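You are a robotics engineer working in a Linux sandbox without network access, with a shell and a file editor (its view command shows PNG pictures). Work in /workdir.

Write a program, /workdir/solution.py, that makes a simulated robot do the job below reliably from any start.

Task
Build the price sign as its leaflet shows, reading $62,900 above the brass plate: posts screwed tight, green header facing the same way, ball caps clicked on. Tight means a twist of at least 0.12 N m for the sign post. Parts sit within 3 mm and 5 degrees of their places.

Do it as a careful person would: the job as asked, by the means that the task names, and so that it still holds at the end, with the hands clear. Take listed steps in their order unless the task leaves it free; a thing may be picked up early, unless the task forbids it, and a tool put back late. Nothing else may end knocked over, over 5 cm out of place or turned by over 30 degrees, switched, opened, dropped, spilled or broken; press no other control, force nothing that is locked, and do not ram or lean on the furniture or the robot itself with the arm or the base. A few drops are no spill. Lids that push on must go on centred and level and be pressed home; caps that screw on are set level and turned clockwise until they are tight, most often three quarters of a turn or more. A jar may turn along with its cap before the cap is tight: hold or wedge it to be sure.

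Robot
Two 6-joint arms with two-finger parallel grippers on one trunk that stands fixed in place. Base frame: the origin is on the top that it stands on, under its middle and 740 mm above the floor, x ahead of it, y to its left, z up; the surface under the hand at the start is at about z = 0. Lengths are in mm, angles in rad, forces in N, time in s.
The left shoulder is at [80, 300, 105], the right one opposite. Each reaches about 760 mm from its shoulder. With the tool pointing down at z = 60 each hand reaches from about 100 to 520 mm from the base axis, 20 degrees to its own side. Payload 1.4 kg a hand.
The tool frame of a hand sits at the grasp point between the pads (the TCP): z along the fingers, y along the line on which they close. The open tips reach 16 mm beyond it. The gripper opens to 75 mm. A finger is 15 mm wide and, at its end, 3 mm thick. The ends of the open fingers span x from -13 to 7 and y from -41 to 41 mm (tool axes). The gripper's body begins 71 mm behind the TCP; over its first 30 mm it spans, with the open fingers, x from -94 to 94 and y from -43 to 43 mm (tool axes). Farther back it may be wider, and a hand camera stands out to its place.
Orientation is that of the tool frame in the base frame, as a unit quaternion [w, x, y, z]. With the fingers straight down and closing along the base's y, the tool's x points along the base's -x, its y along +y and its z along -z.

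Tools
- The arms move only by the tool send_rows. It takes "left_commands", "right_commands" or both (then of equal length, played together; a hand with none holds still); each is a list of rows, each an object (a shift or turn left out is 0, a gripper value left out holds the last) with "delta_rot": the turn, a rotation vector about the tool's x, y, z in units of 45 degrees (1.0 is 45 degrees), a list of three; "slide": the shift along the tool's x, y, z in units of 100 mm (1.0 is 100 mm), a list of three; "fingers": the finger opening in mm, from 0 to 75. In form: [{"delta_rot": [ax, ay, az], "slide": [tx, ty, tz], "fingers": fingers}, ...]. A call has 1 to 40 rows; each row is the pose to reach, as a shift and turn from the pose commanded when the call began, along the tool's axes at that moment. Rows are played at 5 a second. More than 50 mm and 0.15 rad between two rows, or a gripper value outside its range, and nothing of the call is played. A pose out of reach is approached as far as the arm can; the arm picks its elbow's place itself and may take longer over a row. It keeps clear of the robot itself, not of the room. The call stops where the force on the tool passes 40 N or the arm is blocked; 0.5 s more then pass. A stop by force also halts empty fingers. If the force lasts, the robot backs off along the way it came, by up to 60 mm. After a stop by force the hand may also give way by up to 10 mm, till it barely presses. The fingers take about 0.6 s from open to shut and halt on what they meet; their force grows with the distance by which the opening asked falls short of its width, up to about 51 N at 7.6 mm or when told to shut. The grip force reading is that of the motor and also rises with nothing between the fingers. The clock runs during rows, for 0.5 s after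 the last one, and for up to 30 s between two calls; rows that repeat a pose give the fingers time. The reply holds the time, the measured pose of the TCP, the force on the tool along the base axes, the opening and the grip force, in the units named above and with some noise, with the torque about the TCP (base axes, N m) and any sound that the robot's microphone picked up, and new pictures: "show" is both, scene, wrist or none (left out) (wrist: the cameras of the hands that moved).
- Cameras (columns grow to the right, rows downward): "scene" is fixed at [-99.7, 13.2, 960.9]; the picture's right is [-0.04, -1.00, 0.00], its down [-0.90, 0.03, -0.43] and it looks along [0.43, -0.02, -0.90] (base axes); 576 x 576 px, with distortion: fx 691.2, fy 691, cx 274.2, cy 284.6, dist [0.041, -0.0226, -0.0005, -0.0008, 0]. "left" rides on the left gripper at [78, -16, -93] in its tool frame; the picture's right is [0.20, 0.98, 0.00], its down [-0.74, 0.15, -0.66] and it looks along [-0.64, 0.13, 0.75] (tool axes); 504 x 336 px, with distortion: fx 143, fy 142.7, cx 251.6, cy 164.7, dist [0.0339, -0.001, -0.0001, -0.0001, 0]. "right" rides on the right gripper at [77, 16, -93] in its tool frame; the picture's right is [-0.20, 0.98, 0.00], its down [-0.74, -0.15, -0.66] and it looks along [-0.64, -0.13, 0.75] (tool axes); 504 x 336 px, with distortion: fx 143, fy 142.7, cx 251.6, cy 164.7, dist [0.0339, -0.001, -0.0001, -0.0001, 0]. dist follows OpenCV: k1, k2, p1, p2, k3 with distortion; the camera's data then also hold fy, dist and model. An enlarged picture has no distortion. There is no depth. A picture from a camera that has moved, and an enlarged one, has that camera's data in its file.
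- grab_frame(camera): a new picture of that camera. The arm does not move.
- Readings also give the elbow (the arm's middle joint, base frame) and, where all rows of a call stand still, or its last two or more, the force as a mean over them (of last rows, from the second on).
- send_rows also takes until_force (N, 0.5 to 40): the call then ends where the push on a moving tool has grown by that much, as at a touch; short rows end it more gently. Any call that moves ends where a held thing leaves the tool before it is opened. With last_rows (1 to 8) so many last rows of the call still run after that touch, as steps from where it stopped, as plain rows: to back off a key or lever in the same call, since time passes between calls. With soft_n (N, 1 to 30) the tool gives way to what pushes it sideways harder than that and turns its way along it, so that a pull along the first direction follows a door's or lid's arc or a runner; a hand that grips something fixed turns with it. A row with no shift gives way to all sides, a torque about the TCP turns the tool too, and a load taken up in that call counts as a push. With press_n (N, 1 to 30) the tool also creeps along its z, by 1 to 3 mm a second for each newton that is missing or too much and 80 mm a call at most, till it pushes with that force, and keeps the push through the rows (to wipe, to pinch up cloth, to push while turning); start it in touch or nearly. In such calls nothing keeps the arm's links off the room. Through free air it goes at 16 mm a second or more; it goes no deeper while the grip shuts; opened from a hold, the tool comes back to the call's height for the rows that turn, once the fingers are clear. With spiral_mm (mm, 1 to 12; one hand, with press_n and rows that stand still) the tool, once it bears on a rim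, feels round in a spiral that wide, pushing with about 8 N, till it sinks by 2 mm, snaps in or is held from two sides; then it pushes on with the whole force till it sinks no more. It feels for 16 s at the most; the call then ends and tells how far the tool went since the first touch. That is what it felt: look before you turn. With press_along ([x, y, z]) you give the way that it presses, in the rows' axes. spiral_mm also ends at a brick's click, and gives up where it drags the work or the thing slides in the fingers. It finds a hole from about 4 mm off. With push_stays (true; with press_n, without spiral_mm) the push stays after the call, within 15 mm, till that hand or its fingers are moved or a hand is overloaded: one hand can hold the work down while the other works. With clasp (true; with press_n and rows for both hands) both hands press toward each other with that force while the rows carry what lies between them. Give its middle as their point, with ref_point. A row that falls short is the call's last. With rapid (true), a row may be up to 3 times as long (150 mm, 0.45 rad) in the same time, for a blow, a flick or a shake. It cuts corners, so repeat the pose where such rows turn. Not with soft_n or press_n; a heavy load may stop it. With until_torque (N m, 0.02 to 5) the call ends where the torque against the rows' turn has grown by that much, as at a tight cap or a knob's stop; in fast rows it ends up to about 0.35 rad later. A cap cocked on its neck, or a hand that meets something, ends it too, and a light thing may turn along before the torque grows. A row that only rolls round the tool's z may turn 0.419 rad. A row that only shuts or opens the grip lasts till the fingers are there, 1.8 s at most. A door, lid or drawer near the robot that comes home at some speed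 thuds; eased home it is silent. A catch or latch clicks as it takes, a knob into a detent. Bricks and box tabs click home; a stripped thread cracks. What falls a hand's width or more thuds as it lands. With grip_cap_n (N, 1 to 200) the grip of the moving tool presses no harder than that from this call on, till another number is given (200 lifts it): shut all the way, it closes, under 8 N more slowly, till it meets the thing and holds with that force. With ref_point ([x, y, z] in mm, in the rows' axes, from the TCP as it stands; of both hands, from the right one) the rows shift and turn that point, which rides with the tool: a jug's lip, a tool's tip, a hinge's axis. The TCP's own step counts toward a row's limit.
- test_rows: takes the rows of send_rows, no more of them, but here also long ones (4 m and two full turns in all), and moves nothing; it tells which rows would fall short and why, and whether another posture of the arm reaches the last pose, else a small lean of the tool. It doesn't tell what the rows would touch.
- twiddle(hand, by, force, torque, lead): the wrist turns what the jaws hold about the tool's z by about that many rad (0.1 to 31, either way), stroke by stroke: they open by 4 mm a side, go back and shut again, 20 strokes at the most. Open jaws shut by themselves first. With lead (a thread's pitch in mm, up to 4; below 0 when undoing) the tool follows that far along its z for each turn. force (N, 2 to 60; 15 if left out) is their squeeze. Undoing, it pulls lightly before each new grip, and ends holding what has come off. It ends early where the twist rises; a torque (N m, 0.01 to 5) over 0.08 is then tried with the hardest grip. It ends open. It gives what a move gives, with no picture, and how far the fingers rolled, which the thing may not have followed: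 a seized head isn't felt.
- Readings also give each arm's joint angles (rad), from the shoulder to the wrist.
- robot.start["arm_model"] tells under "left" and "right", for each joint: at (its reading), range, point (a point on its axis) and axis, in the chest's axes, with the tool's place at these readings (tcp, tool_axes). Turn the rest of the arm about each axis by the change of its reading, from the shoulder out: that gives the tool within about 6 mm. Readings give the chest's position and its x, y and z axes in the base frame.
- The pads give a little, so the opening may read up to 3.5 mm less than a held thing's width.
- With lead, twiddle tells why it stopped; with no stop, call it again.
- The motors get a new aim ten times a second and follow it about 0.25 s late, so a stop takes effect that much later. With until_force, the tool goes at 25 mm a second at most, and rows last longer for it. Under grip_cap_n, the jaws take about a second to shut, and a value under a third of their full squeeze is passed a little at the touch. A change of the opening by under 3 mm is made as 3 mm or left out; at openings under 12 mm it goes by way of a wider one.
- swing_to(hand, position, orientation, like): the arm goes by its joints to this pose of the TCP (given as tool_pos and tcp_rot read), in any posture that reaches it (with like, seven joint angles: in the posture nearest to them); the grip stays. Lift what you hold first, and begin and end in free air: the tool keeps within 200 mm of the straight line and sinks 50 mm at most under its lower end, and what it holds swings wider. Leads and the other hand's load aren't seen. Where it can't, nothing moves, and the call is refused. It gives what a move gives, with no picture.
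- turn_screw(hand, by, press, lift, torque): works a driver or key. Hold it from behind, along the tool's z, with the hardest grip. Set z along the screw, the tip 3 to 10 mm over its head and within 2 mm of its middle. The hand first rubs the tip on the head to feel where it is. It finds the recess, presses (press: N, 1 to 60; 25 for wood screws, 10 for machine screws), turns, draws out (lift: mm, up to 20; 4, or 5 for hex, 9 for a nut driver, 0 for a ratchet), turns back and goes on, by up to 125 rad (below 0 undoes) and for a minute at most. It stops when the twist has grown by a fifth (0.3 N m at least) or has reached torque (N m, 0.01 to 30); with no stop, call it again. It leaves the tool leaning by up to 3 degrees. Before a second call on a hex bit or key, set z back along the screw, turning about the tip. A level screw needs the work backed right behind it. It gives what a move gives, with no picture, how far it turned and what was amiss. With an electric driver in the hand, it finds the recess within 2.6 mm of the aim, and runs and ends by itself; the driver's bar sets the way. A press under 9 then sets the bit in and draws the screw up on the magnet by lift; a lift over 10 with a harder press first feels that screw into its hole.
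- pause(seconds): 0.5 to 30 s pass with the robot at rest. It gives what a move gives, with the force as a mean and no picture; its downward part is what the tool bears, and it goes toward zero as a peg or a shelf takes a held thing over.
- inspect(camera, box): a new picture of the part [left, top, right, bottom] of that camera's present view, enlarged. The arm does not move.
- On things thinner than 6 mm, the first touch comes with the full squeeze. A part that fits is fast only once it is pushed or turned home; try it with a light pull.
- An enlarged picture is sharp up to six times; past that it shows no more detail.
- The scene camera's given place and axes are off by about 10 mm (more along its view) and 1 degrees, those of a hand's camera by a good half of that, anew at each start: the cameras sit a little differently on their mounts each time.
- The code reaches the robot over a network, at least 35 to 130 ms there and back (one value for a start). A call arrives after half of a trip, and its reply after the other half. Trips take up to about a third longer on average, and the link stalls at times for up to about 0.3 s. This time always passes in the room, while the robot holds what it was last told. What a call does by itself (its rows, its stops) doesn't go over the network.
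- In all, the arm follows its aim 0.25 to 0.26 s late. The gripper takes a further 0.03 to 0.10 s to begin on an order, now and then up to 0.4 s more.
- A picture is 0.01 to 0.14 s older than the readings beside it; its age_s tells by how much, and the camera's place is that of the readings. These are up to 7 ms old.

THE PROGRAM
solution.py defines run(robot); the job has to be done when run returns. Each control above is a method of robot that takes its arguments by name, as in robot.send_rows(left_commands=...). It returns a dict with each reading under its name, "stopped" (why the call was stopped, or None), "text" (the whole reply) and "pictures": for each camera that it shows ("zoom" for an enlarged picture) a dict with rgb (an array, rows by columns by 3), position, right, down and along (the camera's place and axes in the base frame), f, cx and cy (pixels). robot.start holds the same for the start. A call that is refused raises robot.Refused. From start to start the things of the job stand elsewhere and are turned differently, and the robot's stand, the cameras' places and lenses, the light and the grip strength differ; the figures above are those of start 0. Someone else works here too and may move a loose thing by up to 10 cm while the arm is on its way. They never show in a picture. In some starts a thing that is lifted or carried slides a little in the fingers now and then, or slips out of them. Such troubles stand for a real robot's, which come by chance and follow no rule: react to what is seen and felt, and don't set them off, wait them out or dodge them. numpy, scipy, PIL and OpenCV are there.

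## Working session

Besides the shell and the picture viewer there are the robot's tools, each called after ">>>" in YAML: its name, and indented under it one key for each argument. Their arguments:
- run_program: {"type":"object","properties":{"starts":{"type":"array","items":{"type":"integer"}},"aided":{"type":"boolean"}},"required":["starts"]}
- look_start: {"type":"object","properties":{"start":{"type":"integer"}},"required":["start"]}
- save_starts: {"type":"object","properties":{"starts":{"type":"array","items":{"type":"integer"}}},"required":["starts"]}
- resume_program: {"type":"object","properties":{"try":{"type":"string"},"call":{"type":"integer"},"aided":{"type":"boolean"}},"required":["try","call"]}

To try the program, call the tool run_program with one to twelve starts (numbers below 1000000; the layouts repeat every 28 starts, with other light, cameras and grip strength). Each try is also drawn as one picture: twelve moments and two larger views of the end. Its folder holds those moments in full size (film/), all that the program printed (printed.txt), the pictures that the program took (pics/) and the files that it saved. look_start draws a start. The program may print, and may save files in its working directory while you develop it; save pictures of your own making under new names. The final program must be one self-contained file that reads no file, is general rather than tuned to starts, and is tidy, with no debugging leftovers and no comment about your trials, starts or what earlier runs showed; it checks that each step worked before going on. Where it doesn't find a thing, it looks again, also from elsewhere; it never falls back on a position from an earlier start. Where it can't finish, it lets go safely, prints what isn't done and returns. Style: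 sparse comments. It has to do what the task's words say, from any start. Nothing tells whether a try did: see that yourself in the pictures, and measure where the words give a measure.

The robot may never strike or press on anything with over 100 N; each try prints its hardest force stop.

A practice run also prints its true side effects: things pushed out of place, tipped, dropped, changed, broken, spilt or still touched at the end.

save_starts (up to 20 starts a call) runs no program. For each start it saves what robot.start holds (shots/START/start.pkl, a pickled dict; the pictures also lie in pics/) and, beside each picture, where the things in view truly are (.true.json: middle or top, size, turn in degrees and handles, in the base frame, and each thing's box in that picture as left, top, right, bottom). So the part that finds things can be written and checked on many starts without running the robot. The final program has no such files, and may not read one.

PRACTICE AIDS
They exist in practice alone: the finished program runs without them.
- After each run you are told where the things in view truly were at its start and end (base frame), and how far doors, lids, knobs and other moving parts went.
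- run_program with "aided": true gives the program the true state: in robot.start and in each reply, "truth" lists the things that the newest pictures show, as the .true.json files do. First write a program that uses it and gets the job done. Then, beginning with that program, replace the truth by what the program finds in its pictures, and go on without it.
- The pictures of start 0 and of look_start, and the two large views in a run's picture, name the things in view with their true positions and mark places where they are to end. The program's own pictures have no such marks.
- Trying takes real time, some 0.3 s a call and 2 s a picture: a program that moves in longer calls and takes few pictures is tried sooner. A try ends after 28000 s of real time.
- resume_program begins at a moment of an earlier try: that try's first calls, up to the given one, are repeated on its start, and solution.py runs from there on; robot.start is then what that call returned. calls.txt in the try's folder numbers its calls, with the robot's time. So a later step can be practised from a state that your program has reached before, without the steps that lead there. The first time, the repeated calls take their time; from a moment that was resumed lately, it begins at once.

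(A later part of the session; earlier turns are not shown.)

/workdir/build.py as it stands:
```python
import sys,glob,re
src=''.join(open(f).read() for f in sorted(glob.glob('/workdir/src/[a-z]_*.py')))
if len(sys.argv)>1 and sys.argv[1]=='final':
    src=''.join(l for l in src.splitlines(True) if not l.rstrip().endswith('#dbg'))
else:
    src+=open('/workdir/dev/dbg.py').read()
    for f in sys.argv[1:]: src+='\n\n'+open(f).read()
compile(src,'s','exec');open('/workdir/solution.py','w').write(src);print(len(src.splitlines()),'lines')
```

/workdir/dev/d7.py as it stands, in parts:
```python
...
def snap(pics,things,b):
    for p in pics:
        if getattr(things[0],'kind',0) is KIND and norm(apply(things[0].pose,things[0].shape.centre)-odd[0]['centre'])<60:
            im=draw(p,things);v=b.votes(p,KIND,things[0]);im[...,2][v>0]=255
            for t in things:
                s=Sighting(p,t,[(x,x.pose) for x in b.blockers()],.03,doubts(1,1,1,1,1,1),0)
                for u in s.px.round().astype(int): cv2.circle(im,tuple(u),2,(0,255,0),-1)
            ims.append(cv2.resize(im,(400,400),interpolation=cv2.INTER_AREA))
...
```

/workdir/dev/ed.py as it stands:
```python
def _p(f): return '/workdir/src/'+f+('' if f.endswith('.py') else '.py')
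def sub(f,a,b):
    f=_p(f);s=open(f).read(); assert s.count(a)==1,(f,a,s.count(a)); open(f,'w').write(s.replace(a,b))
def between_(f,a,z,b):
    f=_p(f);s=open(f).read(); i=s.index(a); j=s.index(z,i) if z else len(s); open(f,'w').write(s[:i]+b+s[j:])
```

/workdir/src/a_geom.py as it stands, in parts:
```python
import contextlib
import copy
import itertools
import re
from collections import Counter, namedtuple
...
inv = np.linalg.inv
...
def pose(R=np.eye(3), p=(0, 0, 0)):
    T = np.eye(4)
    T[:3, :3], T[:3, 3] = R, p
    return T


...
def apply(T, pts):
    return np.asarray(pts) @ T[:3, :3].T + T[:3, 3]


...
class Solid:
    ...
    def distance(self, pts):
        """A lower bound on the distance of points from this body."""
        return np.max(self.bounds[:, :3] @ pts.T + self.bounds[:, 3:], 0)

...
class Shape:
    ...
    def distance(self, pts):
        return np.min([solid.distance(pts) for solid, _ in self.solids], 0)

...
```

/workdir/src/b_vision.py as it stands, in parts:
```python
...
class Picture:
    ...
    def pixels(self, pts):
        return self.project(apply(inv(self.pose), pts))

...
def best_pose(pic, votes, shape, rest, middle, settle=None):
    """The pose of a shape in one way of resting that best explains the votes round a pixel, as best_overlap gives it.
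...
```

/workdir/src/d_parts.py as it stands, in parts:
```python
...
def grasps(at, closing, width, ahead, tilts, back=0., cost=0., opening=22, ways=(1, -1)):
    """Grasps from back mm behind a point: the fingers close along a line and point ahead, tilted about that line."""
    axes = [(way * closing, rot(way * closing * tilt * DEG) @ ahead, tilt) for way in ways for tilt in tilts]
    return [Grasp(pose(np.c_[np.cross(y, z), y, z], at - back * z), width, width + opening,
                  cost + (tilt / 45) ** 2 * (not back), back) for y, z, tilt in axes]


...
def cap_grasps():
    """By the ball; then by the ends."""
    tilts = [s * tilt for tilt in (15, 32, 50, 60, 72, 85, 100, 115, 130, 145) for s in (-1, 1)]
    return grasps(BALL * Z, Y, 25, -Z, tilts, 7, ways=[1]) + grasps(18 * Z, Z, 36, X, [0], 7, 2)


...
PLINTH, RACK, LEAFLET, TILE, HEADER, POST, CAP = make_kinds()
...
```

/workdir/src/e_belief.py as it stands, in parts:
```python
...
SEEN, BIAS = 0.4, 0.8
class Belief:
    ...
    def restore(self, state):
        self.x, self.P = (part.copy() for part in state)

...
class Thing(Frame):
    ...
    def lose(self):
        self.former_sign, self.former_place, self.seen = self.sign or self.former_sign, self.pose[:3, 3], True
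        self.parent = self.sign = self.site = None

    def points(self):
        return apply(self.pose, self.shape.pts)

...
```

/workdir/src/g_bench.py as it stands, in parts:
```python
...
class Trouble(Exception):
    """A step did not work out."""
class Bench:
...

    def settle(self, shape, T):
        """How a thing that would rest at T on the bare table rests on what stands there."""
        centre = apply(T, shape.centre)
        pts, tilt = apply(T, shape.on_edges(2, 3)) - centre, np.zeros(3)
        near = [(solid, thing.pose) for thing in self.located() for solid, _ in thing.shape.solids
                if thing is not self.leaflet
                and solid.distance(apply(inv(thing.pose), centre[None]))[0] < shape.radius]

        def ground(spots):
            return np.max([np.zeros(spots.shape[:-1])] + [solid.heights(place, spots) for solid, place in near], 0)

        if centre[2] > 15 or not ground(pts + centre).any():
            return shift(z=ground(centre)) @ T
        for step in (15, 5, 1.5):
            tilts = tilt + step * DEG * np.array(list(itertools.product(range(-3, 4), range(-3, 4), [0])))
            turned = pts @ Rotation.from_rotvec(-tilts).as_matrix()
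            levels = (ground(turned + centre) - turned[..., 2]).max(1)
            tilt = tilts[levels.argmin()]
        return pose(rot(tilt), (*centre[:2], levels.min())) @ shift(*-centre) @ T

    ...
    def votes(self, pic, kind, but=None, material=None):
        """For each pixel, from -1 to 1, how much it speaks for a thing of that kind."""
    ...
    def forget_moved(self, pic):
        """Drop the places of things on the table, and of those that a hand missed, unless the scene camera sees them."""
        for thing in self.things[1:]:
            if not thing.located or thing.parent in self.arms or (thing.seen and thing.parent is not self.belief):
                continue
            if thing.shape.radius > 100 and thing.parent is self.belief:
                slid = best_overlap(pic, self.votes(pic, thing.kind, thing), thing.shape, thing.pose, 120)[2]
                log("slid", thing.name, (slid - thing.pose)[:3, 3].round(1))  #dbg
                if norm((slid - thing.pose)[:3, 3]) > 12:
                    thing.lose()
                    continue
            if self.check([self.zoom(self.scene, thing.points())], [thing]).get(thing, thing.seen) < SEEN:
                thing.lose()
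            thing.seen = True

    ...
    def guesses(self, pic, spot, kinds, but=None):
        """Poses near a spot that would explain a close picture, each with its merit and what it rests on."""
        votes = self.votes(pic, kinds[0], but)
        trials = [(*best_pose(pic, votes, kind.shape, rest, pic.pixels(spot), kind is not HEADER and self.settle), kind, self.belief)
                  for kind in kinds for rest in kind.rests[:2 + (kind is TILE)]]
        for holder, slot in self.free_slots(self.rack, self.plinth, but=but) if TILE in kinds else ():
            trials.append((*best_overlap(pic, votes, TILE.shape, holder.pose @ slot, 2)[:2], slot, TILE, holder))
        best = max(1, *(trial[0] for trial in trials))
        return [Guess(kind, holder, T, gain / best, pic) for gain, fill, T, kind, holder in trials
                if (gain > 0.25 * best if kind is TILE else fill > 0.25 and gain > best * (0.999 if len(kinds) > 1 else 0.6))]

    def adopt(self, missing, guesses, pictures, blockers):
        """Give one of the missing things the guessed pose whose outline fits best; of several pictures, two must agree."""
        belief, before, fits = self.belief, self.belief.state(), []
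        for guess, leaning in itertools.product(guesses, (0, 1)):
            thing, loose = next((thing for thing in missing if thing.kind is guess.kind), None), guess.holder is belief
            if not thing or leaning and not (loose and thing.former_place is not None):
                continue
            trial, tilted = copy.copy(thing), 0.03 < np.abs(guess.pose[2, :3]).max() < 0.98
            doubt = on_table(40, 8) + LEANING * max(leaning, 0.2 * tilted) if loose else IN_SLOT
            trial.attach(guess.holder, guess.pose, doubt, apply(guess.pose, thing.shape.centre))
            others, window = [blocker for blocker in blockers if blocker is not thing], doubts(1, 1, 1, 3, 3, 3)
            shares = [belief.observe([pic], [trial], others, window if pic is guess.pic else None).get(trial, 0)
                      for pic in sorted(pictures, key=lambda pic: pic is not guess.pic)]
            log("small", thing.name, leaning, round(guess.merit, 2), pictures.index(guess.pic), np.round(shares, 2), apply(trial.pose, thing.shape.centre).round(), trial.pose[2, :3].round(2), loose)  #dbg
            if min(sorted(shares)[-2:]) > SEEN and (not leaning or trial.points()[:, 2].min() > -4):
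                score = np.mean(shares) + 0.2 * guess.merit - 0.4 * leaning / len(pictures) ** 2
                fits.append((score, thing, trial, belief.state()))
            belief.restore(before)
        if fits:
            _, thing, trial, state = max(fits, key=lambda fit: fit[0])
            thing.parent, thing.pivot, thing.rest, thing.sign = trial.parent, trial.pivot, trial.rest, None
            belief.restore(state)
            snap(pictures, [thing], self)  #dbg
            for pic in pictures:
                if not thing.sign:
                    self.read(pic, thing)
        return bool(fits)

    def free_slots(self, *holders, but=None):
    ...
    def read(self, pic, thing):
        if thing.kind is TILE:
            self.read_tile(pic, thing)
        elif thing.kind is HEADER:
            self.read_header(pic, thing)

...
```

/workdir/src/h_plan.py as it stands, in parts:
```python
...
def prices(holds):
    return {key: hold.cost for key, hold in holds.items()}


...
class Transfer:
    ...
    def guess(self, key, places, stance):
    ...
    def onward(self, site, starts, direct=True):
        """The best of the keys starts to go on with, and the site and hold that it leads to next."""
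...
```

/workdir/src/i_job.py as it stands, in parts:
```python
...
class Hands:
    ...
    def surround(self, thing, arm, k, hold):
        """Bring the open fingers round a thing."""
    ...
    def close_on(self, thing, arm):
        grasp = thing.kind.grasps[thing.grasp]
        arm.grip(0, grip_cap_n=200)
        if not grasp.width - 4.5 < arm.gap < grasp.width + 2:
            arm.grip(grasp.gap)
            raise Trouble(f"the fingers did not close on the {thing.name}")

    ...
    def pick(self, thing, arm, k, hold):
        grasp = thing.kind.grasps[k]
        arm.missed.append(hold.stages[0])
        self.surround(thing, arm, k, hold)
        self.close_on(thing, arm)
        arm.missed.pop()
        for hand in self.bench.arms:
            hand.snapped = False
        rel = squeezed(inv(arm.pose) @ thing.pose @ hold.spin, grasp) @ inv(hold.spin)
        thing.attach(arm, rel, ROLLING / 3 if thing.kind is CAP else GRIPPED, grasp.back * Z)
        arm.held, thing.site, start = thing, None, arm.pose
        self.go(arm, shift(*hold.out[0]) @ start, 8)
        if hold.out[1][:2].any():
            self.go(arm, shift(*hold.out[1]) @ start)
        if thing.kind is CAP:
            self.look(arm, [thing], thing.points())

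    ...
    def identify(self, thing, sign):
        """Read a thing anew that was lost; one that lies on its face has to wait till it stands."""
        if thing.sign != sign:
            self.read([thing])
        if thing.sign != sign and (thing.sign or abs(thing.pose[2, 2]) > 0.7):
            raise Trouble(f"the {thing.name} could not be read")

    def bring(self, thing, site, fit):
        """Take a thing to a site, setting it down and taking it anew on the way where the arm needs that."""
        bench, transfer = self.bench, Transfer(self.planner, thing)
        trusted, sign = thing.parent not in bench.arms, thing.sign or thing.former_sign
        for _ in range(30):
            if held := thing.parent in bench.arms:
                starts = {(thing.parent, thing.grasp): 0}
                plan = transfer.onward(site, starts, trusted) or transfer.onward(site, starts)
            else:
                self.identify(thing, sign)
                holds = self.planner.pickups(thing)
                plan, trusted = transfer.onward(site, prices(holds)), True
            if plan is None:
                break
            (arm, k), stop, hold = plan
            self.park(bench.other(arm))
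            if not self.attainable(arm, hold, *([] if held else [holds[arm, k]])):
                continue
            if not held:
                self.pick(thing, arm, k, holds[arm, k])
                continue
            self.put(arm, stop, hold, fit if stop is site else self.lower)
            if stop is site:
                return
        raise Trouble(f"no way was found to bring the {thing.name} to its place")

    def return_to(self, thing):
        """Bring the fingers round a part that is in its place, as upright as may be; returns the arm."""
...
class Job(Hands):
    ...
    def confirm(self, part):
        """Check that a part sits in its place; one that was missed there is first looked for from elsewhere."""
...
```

View /workdir/v/a.png

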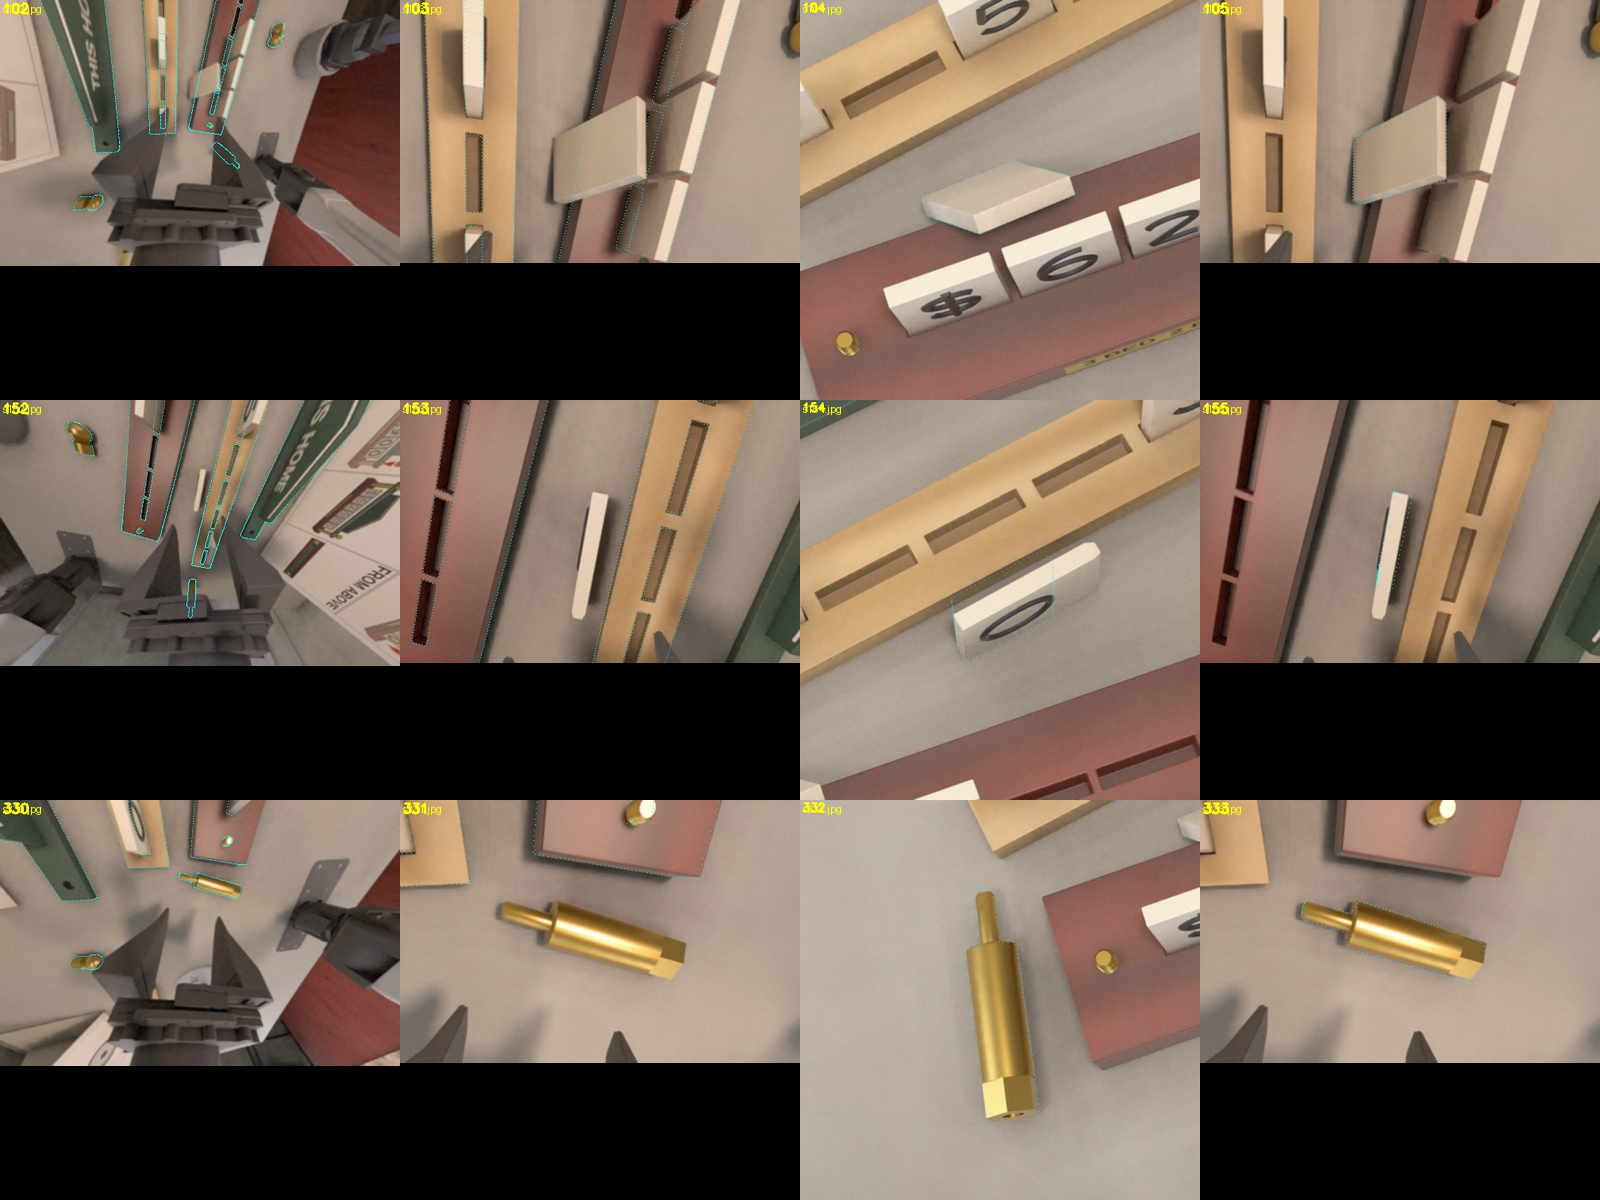

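```bash
cd /workdir; cat > /tmp/e.py <<'E'
exec(open('/workdir/dev/ed.py').read())
sub('d_parts','grasps(18 * Z, Z, 36, X, [0], 7, 2)','grasps(18 * Z, Z, 36, X, [0], 9, 2)')
sub('a_geom','import copy\n','import copy\nimport functools\n')
sub('g_bench','def settle(self, shape, T):','def settle(self, shape, T, but):')
sub('g_bench','''                if thing is not self.leaflet
                and solid.distance(apply(inv(thing.pose), centre[None]))[0] < shape.radius]''','''                if thing not in (self.leaflet, but)
                and solid.distance(apply(inv(thing.pose), centre[None]))[0] < shape.radius]''')
sub('g_bench','''        votes = self.votes(pic, kinds[0], but)
        trials = [(*best_pose(pic, votes, kind.shape, rest, pic.pixels(spot), kind is not HEADER and self.settle), kind, self.belief)''','''        votes, settle = self.votes(pic, kinds[0], but), HEADER not in kinds and functools.partial(self.settle, but=but)
        trials = [(*best_pose(pic, votes, kind.shape, rest, pic.pixels(spot), settle), kind, self.belief)''')
sub('g_bench','''            if min(sorted(shares)[-2:]) > SEEN and (not leaning or trial.points()[:, 2].min() > -4):
                score = np.mean(shares) + 0.2 * guess.merit - 0.4 * leaning / len(pictures) ** 2
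                fits.append((score, thing, trial, belief.state()))
            belief.restore(before)
        if fits:
            _, thing, trial, state = max(fits, key=lambda fit: fit[0])
            thing.parent, thing.pivot, thing.rest, thing.sign = trial.parent, trial.pivot, trial.rest, None
            belief.restore(state)
            snap(pictures, [thing], self)  #dbg
            for pic in pictures:
                if not thing.sign:
                    self.read(pic, thing)
        return bool(fits)
''','''            if max(shares) > SEEN and (not leaning or trial.points()[:, 2].min() > -4):
                score = np.mean(shares) + 0.2 * guess.merit - 0.4 * leaning / len(pictures) ** 2
                fits.append((score, min(sorted(shares)[-2:]) > SEEN, thing, trial, belief.state()))
            belief.restore(before)
        _, agreed, thing, trial, state = max(fits, key=lambda fit: fit[0], default=[None] * 5)
        if agreed:
            thing.parent, thing.pivot, thing.rest, thing.sign = trial.parent, trial.pivot, trial.rest, None
            belief.restore(state)
            snap(pictures, [thing], self)  #dbg
            for pic in pictures:
                if not thing.sign:
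                    self.read(pic, thing)
        return agreed
''')
sub('g_bench','''        """Drop the places of things on the table, and of those that a hand missed, unless the scene camera sees them."""
        for thing in self.things[1:]:
            if not thing.located or thing.parent in self.arms or (thing.seen and thing.parent is not self.belief):
                continue
''','''        """Drop the places of loose things that a hand missed, and of others that the scene camera does not confirm."""
        for thing in self.things[1:]:
            if thing.parent is self.belief and not thing.seen:
                thing.lose()
            if not thing.located or thing.parent in self.arms or (thing.seen and thing.parent is not self.belief):
                continue
''')
sub('i_job','''        arm.missed.append(hold.stages[0])
        self.surround(thing, arm, k, hold)
        self.close_on(thing, arm)
        arm.missed.pop()
''','''        try:
            self.surround(thing, arm, k, hold)
            self.close_on(thing, arm)
        except Trouble:
            arm.missed.append(hold.stages[0])
            thing.seen = False
            raise
''')
sub('i_job','''        """Read a thing anew that was lost; one that lies on its face has to wait till it stands."""
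        if thing.sign != sign:
            self.read([thing])
        if thing.sign != sign and (thing.sign or abs(thing.pose[2, 2]) > 0.7):
            raise Trouble(f"the {thing.name} could not be read")
''','''        """Read a thing anew that was lost; one that hides its face has to wait till it stands elsewhere."""
        if thing.sign != sign:
            self.read([thing])
        if thing.sign not in (sign, None):
            raise Trouble(f"the {thing.name} is not the one sought")
''')
sub('i_job','''                plan = transfer.onward(site, starts, trusted) or transfer.onward(site, starts)
''','''                known = thing.sign == sign
                plan = transfer.onward(site, starts, known and trusted) or transfer.onward(site, starts, known)
''')
sub('i_job','''                plan, trusted = transfer.onward(site, prices(holds)), True''','''                plan, trusted = transfer.onward(site, prices(holds), thing.sign == sign), True''')
E
python3 /tmp/e.py; sed -n 1038,1042p runs/027_start188/log.txt | cut -c1-150; grep -nE "PICK|PUT|TROUBLE|glyph|taper|way " runs/027_start188/log.txt | awk -F: '$1>860 && $1<1872' | cut -c1-140
```

```text
TROUBLE the tile is not where it was #3
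   #342 pause 
   #343 send_rows left joints allow a turn about the tool's z of: [1.745, -2.443]
  left 3 rows {} at [ 259.7 -105.2   77.5] F [-0.1 -0.3 -1.1] M [-0.02 -0.01 -0.01] gap 58.3 None 421.1
  route 4 5 lack 0 ends [36.6 77. ]
863:TROUBLE the right arm was stopped: forced drop #2
901:   glyph [(0.2, '6'), (0.18, '5'), (0.17, '0')]
902:   glyph [(0.29, '$'), (0.25, '8'), (0.23, '6')]
903:  taper -6.8304863
940:   glyph [(0.17, '8'), (0.17, '2'), (0.17, '$')]
941:   glyph [(0.27, '$'), (0.24, '4'), (0.21, '1')]
942:  taper -6.611866
943:   glyph [(0.15, '6'), (0.14, '8'), (0.13, '4')]
944:   glyph [(0.25, '9'), (0.23, '3'), (0.21, '8')]
945:  taper -8.612247
965:   glyph [(0.19, '8'), (0.19, '2'), (0.19, '0')]
966:   glyph [(0.22, '$'), (0.2, '8'), (0.19, '7')]
967:  taper 0
993:   glyph [(0.17, '2'), (0.15, '8'), (0.15, '6')]
994:   glyph [(0.22, '$'), (0.21, '7'), (0.21, '4')]
995:  taper 0
999:  way 56 2 relays; 4 worked out
1009:PICK tile None left 26 [260.1 -86.1  12. ]
1038:TROUBLE the tile is not where it was #3
1092:   glyph [(0.29, '9'), (0.27, '7'), (0.25, '3')]
1093:   glyph [(0.24, '2'), (0.18, '8'), (0.16, '4')]
1094:  taper -7.0219955
1121:   glyph [(0.16, '6'), (0.16, '2'), (0.15, '8')]
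1122:   glyph [(0.23, '$'), (0.2, '9'), (0.2, '7')]
1123:  taper 0
1126:  way 57 2 relays; 3 worked out
1141:PICK tile None right 563 [260.3 -86.1  12. ]
1181:  way 44 2 relays; 2 worked out
1187:PUT tile right [240.  90.   4.]
1324:   glyph [(0.23, '6'), (0.21, '8'), (0.18, '2')]
1325:   glyph [(0.17, '1'), (0.16, '$'), (0.15, '7')]
1326:  taper -4.538864
1352:   glyph [(0.38, '7'), (0.3, '3'), (0.28, '$')]
1353:   glyph [(0.29, '$'), (0.23, '0'), (0.18, '8')]
1354:  taper 0.023830414
1357:  way 25 1 relays; 1 worked out
1372:PICK tile None left 46 [237.8  96.3   4. ]
1402:TROUBLE the tile is not where it was #4
1450:   glyph [(0.19, '6'), (0.19, '0'), (0.18, '8')]
1451:   glyph [(0.18, '8'), (0.18, '5'), (0.18, '4')]
1452:  taper -1.9156876
1503:   glyph [(0.18, '2'), (0.17, '8'), (0.17, '6')]
1504:   glyph [(0.18, '8'), (0.18, '7'), (0.18, '$')]
1505:  taper -1.8523903
1506:   glyph [(0.22, '8'), (0.22, '$'), (0.2, '5')]
1507:   glyph [(0.21, '0'), (0.18, '8'), (0.18, '6')]
1508:  taper 0
1528:   glyph [(0.23, '$'), (0.21, '4'), (0.2, '9')]
1529:   glyph [(0.18, '6'), (0.16, '8'), (0.16, '0')]
1530:  taper 3.161007
1557:   glyph [(0.26, '$'), (0.24, '7'), (0.23, '8')]
1558:   glyph [(0.17, '6'), (0.16, '8'), (0.15, '0')]
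1559:  taper 2.1742058
1562:  way 40 1 relays; 3 worked out
1572:PICK tile None right 511 [263.1 188.9  13. ]
1624:  way 25 1 relays; 3 worked out
1630:PUT tile right [300. 180.   0.]
1781:   glyph [(0.31, '6'), (0.29, '0'), (0.23, '4')]
1782:   glyph [(0.15, '2'), (0.08, '7'), (0.08, '6')]
1809:   glyph [(0.3, '2'), (0.2, '5'), (0.19, '$')]
1810:   glyph [(0.19, '9'), (0.15, '4'), (0.12, '5')]
1837:   glyph [(0.13, '9'), (0.12, '7'), (0.12, '5')]
1838:   glyph [(0.09, '$'), (0.08, '8'), (0.08, '5')]
1865:   glyph [(0.16, '8'), (0.16, '6'), (0.15, '5')]
1866:   glyph [(0.37, '2'), (0.24, '4'), (0.18, '8')]
1869:TROUBLE the tile could not be read #5
```

```bash
cd /workdir; cat > /tmp/e.py <<'E'
exec(open('/workdir/dev/ed.py').read())
sub('i_job','''            if stop is site:
                return
        raise Trouble(f"no way''','''            if stop is site:
                return
            if not thing.seen:
                raise Trouble(f"the {thing.name} did not stay where it was set down")
        raise Trouble(f"no way''')
E
python3 /tmp/e.py; export OMP_NUM_THREADS=1 OPENBLAS_NUM_THREADS=1; (python3 dev/fake.py "range(0,14)" > /tmp/f1.txt &  python3 dev/fake.py "range(14,28)" > /tmp/f2.txt; wait); cat /tmp/f1.txt /tmp/f2.txt | cut -c1-150; python3 build.py
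```

```text
0 tL1 tR5 tR6 tL1 tR6 tL3 pL0 pR0 hR10 cL8 cR4 sim 593 cpu 21
1 tR6 tR0 tR0 tR6 tR0 tR8 tR0 tL5 tR5 tR1 pR0 pL0 hL3 hL8 cL6 cL10 cL6 sim 817 cpu 30
2 cR10 tL1 tR6 tR6 tL0 tR5 tL1 pL0 pR0 hL3 cL5 cL9 cR8 sim 656 cpu 23
3 tR6 tR6 tR6 tL1 tR5 tL1 pL0 pR0 hR10 cL11 cR6 cR8 sim 631 cpu 23
4 cL12 tL1 tR6 tR6 tL1 tR6 tL3 pL0 pR0 hR10 cL8 cR5 sim 609 cpu 26
5 tL1 tR6 tR6 tL1 tR6 tL1 pL0 pR0 hL3 cR9 cR4 sim 625 cpu 27
6 tL1 tR5 tR6 tL3 tR6 tL1 tR6 pL0 pR0 hL5 cR13 cL10 cL9 cR4 sim 727 cpu 44
7 tL1 tR6 tR6 tL1 tR5 tL1 pL0 pR0 hR10 cL5 cR8 sim 593 cpu 22
8 tR6 tR0 tR5 tR8 tR0 tR5 tR0 tL5 pR0 pL0 hL1 hR1 cR6 cL5 sim 716 cpu 26
9 tL0 tR0 tR0 tR6 tR0 tL5 tL5 tL1 tL5 pR0 pL0 hR2 hR3 cR15 cR7 cL10 sim 743 cpu 27
10 tL1 tR6 tR6 tL0 tR6 tL1 pL0 pR0 hL2 hL3 cL8 cR10 sim 617 cpu 28
11 tL0 tR0 tR0 tL1 tR1 tL5 tL5 tL1 tL5 pR0 pL0 hR2 hL10 cR8 cL9 cR4 sim 777 cpu 34
12 tR6 tR0 tR6 tR0 tL5 tL5 tR6 tR1 pR0 pL0 hL9 hL10 cR10 cR20 cR6 sim 742 cpu 22
13 tL0 tR6 tR6 tL0 tR5 tL1 pL0 pR0 hL9 hL3 cL5 cR9 sim 625 cpu 22
Setback with 10 steps done: there is no clear way for the arm
14 tL1 tR5 tR6 tL1 tR5 tL3 pL0 pR0 hL3 cL6 cR9 cL4 cL2 sim 678 cpu 38
15 tL0 tR5 tR6 tL1 tR5 tL3 pL0 pR0 hL8 hL3 cL8 cR7 cL4 sim 668 cpu 36
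16 tR6 tR6 tR6 tL0 tL1 tR5 pL0 pR0 hR8 cL12 cR6 cR13 cR4 sim 650 cpu 24
17 tL0 tR8 tL1 tL0 tR6 tL0 pL0 pR0 hL8 hL11 cL10 cR5 sim 614 cpu 21
18 tR6 tR5 tR5 tL1 tL1 tR5 pL0 pR0 hR0 hR10 cL8 cR14 cL4 sim 626 cpu 22
19 tL1 tR0 tR0 tR6 tR1 tL7 tL5 tR6 tL0 pR0 pL0 hL3 hR3 cR5 cL14 cL8 sim 766 cpu 25
20 tR6 tR5 tR5 tL1 tR5 tL1 pL1 pL0 pR0 hR10 cL10 cL16 cL6 sim 614 cpu 28
21 tR6 tR6 tR5 tL1 tR5 tL1 pL0 pR0 hR1 hR8 cL8 cR20 cL4 sim 628 cpu 29
22 tR6 tR6 tR6 tL0 tR5 tL3 pL0 pR0 hR3 hL1 cL8 cL4 cR14 cR8 sim 639 cpu 36
23 tL0 tL6 tR2 tR0 tR6 tR0 tL5 tL5 tL1 tL5 pR0 pL0 hR3 cR8 cL10 sim 703 cpu 31
24 tR5 tR0 tR0 tR2 tR6 tR0 tR6 tR0 tR0 pR0 pL0 hL10 cL20 cL6 cL7 sim 719 cpu 20
25 tL1 tR0 tR0 tR6 tR0 tR8 tR1 tL7 tR5 tR1 pR0 pL0 hR3 cR11 cR9 cL10 cR6 sim 814 cpu 25
26 tR5 tR5 tR5 tL1 tR5 tL3 pL0 pR0 hR10 cL5 cR6 sim 574 cpu 26
27 tL1 tR6 tR6 tL0 tR6 tL1 pL0 pR0 hR10 cL7 cR12 cR8 sim 612 cpu 30
2506 lines
```

>>> run_program:
  starts: [208,216,196,197,220,218,199,205]

```text
start 208: the program ran to its end; ended at 1106 s after 967 calls; force stops 0; side effects: none; picture: runs/028_start208/film.png
truly, at the start (base frame, mm): sign plinth middle [203.0, -14.0, 19.0], turned 110.0 degrees; zero tile middle [397.0, 190.0, 38.0], turned -88.0 degrees; nine tile middle [399.0, 138.0, 38.0], turned -88.0 degrees; dollar tile middle [402.0, 34.0, 38.0], turned -88.0 degrees; two tile middle [403.0, -18.0, 38.0], turned -88.0 degrees; zero tile middle [404.0, -70.0, 38.0], turned -88.0 degrees; six tile middle [407.0, -174.0, 38.0], turned -88.0 degrees; sign header middle [470.0, 71.0, 40.0], turned -89.0 degrees; sign post middle [341.0, 165.0, 47.0], turned -58.0 degrees; sign post middle [445.0, -243.0, 47.0], turned -94.0 degrees; ball cap middle [119.0, 217.0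, 12.0], turned -78.0 degrees; ball cap middle [258.0, -319.0, 12.0], turned 160.0 degrees; light bulb middle [420.0, 462.0, 38.0], turned -90.0 degrees; three tile middle [406.0, -122.0, 38.0], turned -88.0 degrees; five tile middle [400.0, 86.0, 38.0], turned -88.0 degrees; light bulb middle [420.0, 510.0, 38.0], turned -90.0 degrees
truly, at the end (base frame, mm): sign plinth middle [206.0, -13.0, 19.0], turned 110.0 degrees; zero tile middle [183.0, 54.0, 45.0], turned 110.0 degrees; nine tile middle [199.0, 10.0, 45.0], turned 110.0 degrees; dollar tile middle [246.0, -123.0, 45.0], turned 110.0 degrees; two tile middle [214.0, -35.0, 45.0], turned 109.0 degrees; zero tile middle [167.0, 98.0, 45.0], turned 109.0 degrees; six tile middle [230.0, -79.0, 45.0], turned 109.0 degrees; sign header middle [206.0, -13.0, 136.0], turned 110.0 degrees; sign post middle [152.0, 140.0, 73.0], turned -96.0 degrees; sign post middle [260.0, -166.0, 73.0], turned -31.0 degrees; ball cap middle [260.0, -165.0, 127.0], turned -83.0 degrees; ball cap middle [152.0, 140.0, 127.0], turned -102.0 degrees; reflector middle [285.0, 485.0, 20.0], turned -90.0 degrees; light bulb middle [420.0, 462.0, 38.0], turned -90.0 degrees; bulb block middle [420.0, 510.0, 9.0], turned -90.0 degrees
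The sign is built.

start 216: the program ran to its end; ended at 980 s after 927 calls; force stops 0; side effects: none; picture: runs/028_start216/film.png
truly, at the start (base frame, mm): sign plinth middle [176.0, -55.0, 19.0], turned -73.0 degrees; zero tile middle [374.0, 66.0, 38.0], turned -98.0 degrees; nine tile middle [367.0, 15.0, 38.0], turned -98.0 degrees; dollar tile middle [353.0, -88.0, 38.0], turned -98.0 degrees; two tile middle [346.0, -140.0, 38.0], turned -98.0 degrees; zero tile middle [339.0, -191.0, 38.0], turned -98.0 degrees; six tile middle [324.0, -294.0, 38.0], turned -98.0 degrees; sign header middle [464.0, -202.0, 40.0], turned -92.0 degrees; sign post middle [485.0, 48.0, 47.0], turned -112.0 degrees; sign post middle [244.0, -381.0, 47.0], turned -112.0 degrees; ball cap middle [467.0, 200.0, 12.0], turned 132.0 degrees; ball cap middle [147.0, -307.0, 12.0], turned 84.0 degrees; light bulb middle [420.0, 362.0, 38.0], turned -90.0 degrees; three tile middle [331.0, -243.0, 38.0], turned -98.0 degrees; light bulb middle [420.0, 410.0, 38.0], turned -90.0 degrees; bulb block middle [420.0, 410.0, 9.0], turned -90.0 degrees
truly, at the end (base frame, mm): sign plinth middle [181.0, -57.0, 19.0], turned -72.0 degrees; sign header middle [181.0, -56.0, 136.0], turned -72.0 degrees; sign post middle [131.0, 97.0, 73.0], turned 178.0 degrees; ball cap middle [131.0, 97.0, 127.0], turned 76.0 degrees; ball cap middle [231.0, -211.0, 127.0], turned 168.0 degrees; lamp pan middle [305.0, 610.0, 15.0], turned -90.0 degrees; reflector middle [285.0, 385.0, 20.0], turned -90.0 degrees; light bulb middle [420.0, 458.0, 38.0], turned -90.0 degrees; light bulb middle [420.0, 410.0, 38.0], turned -90.0 degrees; bulb block middle [420.0, 410.0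, 9.0], turned -90.0 degrees; light bulb middle [420.0, 362.0, 38.0], turned -90.0 degrees
Setback with 10 steps done: the cap is not where it was
The sign is built.

start 196: the program ran to its end; ended at 1430 s after 1149 calls; force stops 0; side effects: none; picture: runs/028_start196/film.png
truly, at the start (base frame, mm): sign plinth middle [180.0, -64.0, 19.0], turned -79.0 degrees; zero tile middle [379.0, 169.0, 38.0], turned -88.0 degrees; nine tile middle [381.0, 118.0, 38.0], turned -88.0 degrees; dollar tile middle [385.0, 14.0, 38.0], turned -88.0 degrees; two tile middle [386.0, -38.0, 38.0], turned -88.0 degrees; zero tile middle [388.0, -90.0, 38.0], turned -88.0 degrees; six tile middle [392.0, -194.0, 38.0], turned -88.0 degrees; sign header middle [462.0, -20.0, 40.0], turned -92.0 degrees; sign post middle [236.0, 331.0, 47.0], turned -81.0 degrees; sign post middle [407.0, -281.0, 47.0], turned -67.0 degrees; ball cap middle [358.0, 333.0, 12.0], turned 159.0 degrees; ball cap middle [173.0, -299.0, 12.0], turned -178.0 degrees; three tile middle [390.0, -142.0, 38.0], turned -88.0 degrees; light bulb middle [420.0, 462.0, 38.0], turned -90.0 degrees; light bulb middle [420.0, 510.0, 38.0], turned -90.0 degrees; bulb block middle [420.0, 510.0, 9.0], turned -90.0 degrees
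truly, at the end (base frame, mm): sign plinth middle [179.0, -64.0, 19.0], turned -78.0 degrees; sign header middle [179.0, -65.0, 136.0], turned -78.0 degrees; sign post middle [146.0, 95.0, 73.0], turned -156.0 degrees; ball cap middle [146.0, 95.0, 127.0], turned 149.0 degrees; ball cap middle [212.0, -223.0, 127.0], turned 179.0 degrees; reflector middle [285.0, 485.0, 20.0], turned -90.0 degrees; light bulb middle [420.0, 462.0, 38.0], turned -90.0 degrees; bulb block middle [420.0, 510.0, 9.0], turned -90.0 degrees
Setback with 8 steps done: the header would not go into its place
Setback with 9 steps done: the cap would not go into its place
The sign is built.

start 197: the program ran to its end; ended at 1070 s after 933 calls; force stops 0; side effects: none; picture: runs/028_start197/film.png
truly, at the start (base frame, mm): sign plinth middle [197.0, 20.0, 19.0], turned 96.0 degrees; zero tile middle [372.0, 190.0, 38.0], turned -87.0 degrees; nine tile middle [375.0, 138.0, 38.0], turned -87.0 degrees; dollar tile middle [380.0, 34.0, 38.0], turned -87.0 degrees; two tile middle [383.0, -18.0, 38.0], turned -87.0 degrees; zero tile middle [385.0, -70.0, 38.0], turned -87.0 degrees; six tile middle [391.0, -173.0, 38.0], turned -87.0 degrees; sign header middle [452.0, 5.0, 40.0], turned -90.0 degrees; sign post middle [286.0, 195.0, 47.0], turned -65.0 degrees; sign post middle [399.0, -250.0, 47.0], turned -106.0 degrees; ball cap middle [506.0, 197.0, 12.0], turned -91.0 degrees; ball cap middle [293.0, -59.0, 12.0], turned -166.0 degrees; light bulb middle [420.0, 462.0, 38.0], turned -90.0 degrees; three tile middle [388.0, -121.0, 38.0], turned -87.0 degrees; five tile middle [377.0, 86.0, 38.0], turned -87.0 degrees; light bulb middle [420.0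, 510.0, 38.0], turned -90.0 degrees
truly, at the end (base frame, mm): sign plinth middle [197.0, 19.0, 19.0], turned 97.0 degrees; zero tile middle [189.0, 89.0, 45.0], turned 98.0 degrees; nine tile middle [195.0, 42.0, 45.0], turned 97.0 degrees; dollar tile middle [212.0, -98.0, 45.0], turned 97.0 degrees; two tile middle [200.0, -4.0, 45.0], turned 97.0 degrees; zero tile middle [183.0, 136.0, 45.0], turned 96.0 degrees; six tile middle [206.0, -51.0, 45.0], turned 97.0 degrees; sign header middle [197.0, 19.0, 136.0], turned 97.0 degrees; sign post middle [177.0, 180.0, 73.0], turned -38.0 degrees; sign post middle [217.0, -142.0, 73.0], turned 20.0 degrees; ball cap middle [177.0, 180.0, 127.0], turned -173.0 degrees; ball cap middle [217.0, -142.0, 127.0], turned 138.0 degrees; lamp pan middle [305.0, 710.0, 15.0], turned -90.0 degrees; reflector middle [285.0, 485.0, 20.0], turned -90.0 degrees; light bulb middle [420.0, 558.0, 38.0], turned -90.0 degrees; light bulb middle [420.0, 510.0, 38.0], turned -90.0 degrees
Setback with 8 steps done: the right arm was stopped: stopped in row 15 (right hand): the arm was blocked; the commanded pose is now the measured one
The sign is built.

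start 220: the program ran to its end; ended at 1083 s after 993 calls; force stops 0; side effects: none; picture: runs/028_start220/film.png
truly, at the start (base frame, mm): sign plinth middle [171.0, -84.0, 19.0], turned 86.0 degrees; zero tile middle [344.0, 73.0, 38.0], turned -91.0 degrees; nine tile middle [343.0, 21.0, 38.0], turned -91.0 degrees; dollar tile middle [341.0, -83.0, 38.0], turned -91.0 degrees; two tile middle [340.0, -135.0, 38.0], turned -91.0 degrees; zero tile middle [339.0, -187.0, 38.0], turned -91.0 degrees; six tile middle [337.0, -291.0, 38.0], turned -91.0 degrees; sign header middle [431.0, -71.0, 40.0], turned 94.0 degrees; sign post middle [457.0, 140.0, 47.0], turned -79.0 degrees; sign post middle [365.0, -378.0, 47.0], turned -64.0 degrees; ball cap middle [126.0, 137.0, 12.0], turned -44.0 degrees; ball cap middle [274.0, -180.0, 12.0], turned 147.0 degrees; light bulb middle [420.0, 362.0, 38.0], turned -90.0 degrees; three tile middle [338.0, -239.0, 38.0], turned -91.0 degrees; light bulb middle [420.0, 410.0, 38.0], turned -90.0 degrees; bulb block middle [420.0, 410.0, 9.0], turned -90.0 degrees
truly, at the end (base frame, mm): sign plinth middle [173.0, -84.0, 19.0], turned 85.0 degrees; zero tile middle [179.0, -14.0, 45.0], turned 85.0 degrees; nine tile middle [175.0, -61.0, 45.0], turned 85.0 degrees; dollar tile middle [164.0, -201.0, 45.0], turned 85.0 degrees; two tile middle [172.0, -108.0, 45.0], turned 85.0 degrees; zero tile middle [183.0, 32.0, 45.0], turned 85.0 degrees; six tile middle [168.0, -155.0, 45.0], turned 85.0 degrees; sign header middle [172.0, -85.0, 136.0], turned 85.0 degrees; sign post middle [186.0, 77.0, 73.0], turned 166.0 degrees; sign post middle [160.0, -246.0, 73.0], turned 46.0 degrees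; ball cap middle [186.0, 77.0, 127.0], turned 71.0 degrees; ball cap middle [160.0, -246.0, 128.0], turned 75.0 degrees; reflector middle [285.0, 385.0, 20.0], turned -90.0 degrees; bulb block middle [420.0, 410.0, 9.0], turned -90.0 degrees
Setback with 6 steps done: the right arm fell short
The sign is built.

start 218: the program ran to its end; ended at 860 s after 766 calls; force stops 0; side effects: none; picture: runs/028_start218/film.png
truly, at the start (base frame, mm): sign plinth middle [137.0, 39.0, 19.0], turned -102.0 degrees; zero tile middle [328.0, 192.0, 38.0], turned -97.0 degrees; nine tile middle [322.0, 140.0, 38.0], turned -97.0 degrees; dollar tile middle [309.0, 37.0, 38.0], turned -97.0 degrees; two tile middle [302.0, -14.0, 38.0], turned -97.0 degrees; zero tile middle [296.0, -66.0, 38.0], turned -97.0 degrees; six tile middle [283.0, -169.0, 38.0], turned -97.0 degrees; sign header middle [451.0, 22.0, 40.0], turned 78.0 degrees; sign post middle [431.0, 269.0, 47.0], turned -82.0 degrees; sign post middle [454.0, -192.0, 47.0], turned -123.0 degrees; ball cap middle [227.0, 280.0, 12.0], turned 138.0 degrees; ball cap middle [447.0, -298.0, 12.0], turned -144.0 degrees; light bulb middle [420.0, 462.0, 38.0], turned -90.0 degrees; three tile middle [289.0, -117.0, 38.0], turned -97.0 degrees; light bulb middle [420.0, 510.0, 38.0], turned -90.0 degrees; five tile middle [315.0, 89.0, 38.0], turned -97.0 degrees
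truly, at the end (base frame, mm): sign plinth middle [130.0, 39.0, 19.0], turned -101.0 degrees; zero tile middle [107.0, -76.0, 45.0], turned -101.0 degrees; nine tile middle [125.0, 16.0, 45.0], turned -100.0 degrees; dollar tile middle [151.0, 155.0, 45.0], turned -101.0 degrees; two tile middle [134.0, 62.0, 45.0], turned -101.0 degrees; zero tile middle [116.0, -30.0, 45.0], turned -101.0 degrees; six tile middle [143.0, 108.0, 45.0], turned -101.0 degrees; sign header middle [129.0, 39.0, 136.0], turned -101.0 degrees; sign post middle [161.0, 198.0, 73.0], turned -173.0 degrees; sign post middle [99.0, -120.0, 73.0], turned -82.0 degrees; ball cap middle [161.0, 199.0, 128.0], turned -76.0 degrees; ball cap middle [99.0, -120.0, 127.0], turned -127.0 degrees; reflector middle [285.0, 485.0, 20.0], turned -90.0 degrees; light bulb middle [420.0, 558.0, 38.0], turned -90.0 degrees; light bulb middle [420.0, 510.0, 38.0], turned -90.0 degrees; light bulb middle [420.0, 462.0, 38.0], turned -90.0 degrees
The sign is built.

start 199: the program ran to its end; ended at 1075 s after 869 calls; force stops 0; side effects: none; picture: runs/028_start199/film.png
truly, at the start (base frame, mm): sign plinth middle [172.0, 11.0, 19.0], turned -68.0 degrees; zero tile middle [386.0, 108.0, 38.0], turned -89.0 degrees; nine tile middle [388.0, 56.0, 38.0], turned -89.0 degrees; dollar tile middle [390.0, -48.0, 38.0], turned -89.0 degrees; two tile middle [391.0, -100.0, 38.0], turned -89.0 degrees; zero tile middle [393.0, -152.0, 38.0], turned -89.0 degrees; six tile middle [395.0, -256.0, 38.0], turned -89.0 degrees; sign header middle [457.0, -101.0, 40.0], turned -92.0 degrees; sign post middle [307.0, 144.0, 47.0], turned -98.0 degrees; sign post middle [221.0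, -407.0, 47.0], turned -61.0 degrees; ball cap middle [449.0, 239.0, 12.0], turned -60.0 degrees; ball cap middle [375.0, -409.0, 12.0], turned -160.0 degrees; light bulb middle [420.0, 362.0, 38.0], turned -90.0 degrees; three tile middle [394.0, -204.0, 38.0], turned -89.0 degrees; light bulb middle [420.0, 410.0, 38.0], turned -90.0 degrees; bulb block middle [420.0, 410.0, 9.0], turned -90.0 degrees
truly, at the end (base frame, mm): sign plinth middle [172.0, 11.0, 19.0], turned -68.0 degrees; zero tile middle [216.0, -98.0, 45.0], turned -67.0 degrees; nine tile middle [181.0, -12.0, 45.0], turned -67.0 degrees; dollar tile middle [127.0, 118.0, 45.0], turned -68.0 degrees; two tile middle [163.0, 32.0, 45.0], turned -68.0 degrees; zero tile middle [199.0, -55.0, 45.0], turned -68.0 degrees; six tile middle [145.0, 76.0, 45.0], turned -68.0 degrees; sign header middle [172.0, 10.0, 136.0], turned -67.0 degrees; sign post middle [110.0, 160.0, 73.0], turned -66.0 degrees; sign post middle [234.0, -139.0, 73.0], turned 9.0 degrees; ball cap middle [110.0, 160.0, 127.0], turned -114.0 degrees; ball cap middle [234.0, -139.0, 127.0], turned -144.0 degrees; reflector middle [285.0, 385.0, 20.0], turned -90.0 degrees; light bulb middle [420.0, 410.0, 38.0], turned -90.0 degrees; bulb block middle [420.0, 410.0, 9.0], turned -90.0 degrees; light bulb middle [420.0, 362.0, 38.0], turned -90.0 degrees
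The sign is built.

start 205: the program ran to its end; ended at 1944 s after 1665 calls; force stops 2, the hardest at 41 N; side effects: none; picture: runs/028_start205/film.png
truly, at the start (base frame, mm): sign plinth middle [231.0, 18.0, 19.0], turned 83.0 degrees; zero tile middle [332.0, 212.0, 38.0], turned -90.0 degrees; nine tile middle [332.0, 160.0, 38.0], turned -90.0 degrees; dollar tile middle [333.0, 56.0, 38.0], turned -90.0 degrees; two tile middle [333.0, 4.0, 38.0], turned -90.0 degrees; zero tile middle [333.0, -48.0, 38.0], turned -90.0 degrees; six tile middle [334.0, -152.0, 38.0], turned -90.0 degrees; sign header middle [438.0, -42.0, 40.0], turned -82.0 degrees; sign post middle [274.0, 268.0, 47.0], turned -118.0 degrees; sign post middle [325.0, -246.0, 47.0], turned -79.0 degrees; ball cap middle [438.0, 234.0, 12.0], turned -72.0 degrees; ball cap middle [241.0, -242.0, 12.0], turned -59.0 degrees; light bulb middle [420.0, 462.0, 38.0], turned -90.0 degrees; five tile middle [332.0, 108.0, 38.0], turned -90.0 degrees; three tile middle [334.0, -100.0, 38.0], turned -90.0 degrees; light bulb middle [420.0, 510.0, 38.0], turned -90.0 degrees
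truly, at the end (base frame, mm): sign plinth middle [236.0, 19.0, 19.0], turned 85.0 degrees; zero tile middle [243.0, 89.0, 45.0], turned 86.0 degrees; nine tile middle [239.0, 43.0, 45.0], turned 85.0 degrees; dollar tile middle [227.0, -98.0, 45.0], turned 85.0 degrees; two tile middle [235.0, -5.0, 45.0], turned 85.0 degrees; zero tile middle [247.0, 136.0, 45.0], turned 85.0 degrees; six tile middle [231.0, -51.0, 45.0], turned 85.0 degrees; sign header middle [237.0, 19.0, 136.0], turned 85.0 degrees; sign post middle [250.0, 180.0, 73.0], turned -139.0 degrees; sign post middle [223.0, -143.0, 73.0], turned -37.0 degrees; ball cap middle [250.0, 180.0, 127.0], turned 100.0 degrees; ball cap middle [223.0, -143.0, 127.0], turned -142.0 degrees; reflector middle [285.0, 485.0, 20.0], turned -90.0 degrees; bulb block middle [420.0, 510.0, 9.0], turned -90.0 degrees
Setback with 0 steps done: the left hand was stopped: stopped in row 2 (left hand): the force on the tool passed its limit at 41 N (the readings are from after the stop); the commanded pose is now the measured one
Setback with 0 steps done: the left hand was stopped: stopped in row 2 (left hand): the force on the tool passed its limit at 41 N (the readings are from after the stop); the commanded pose is now the measured one
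Setback with 6 steps done: the post would not go into its place
The sign is built.
```

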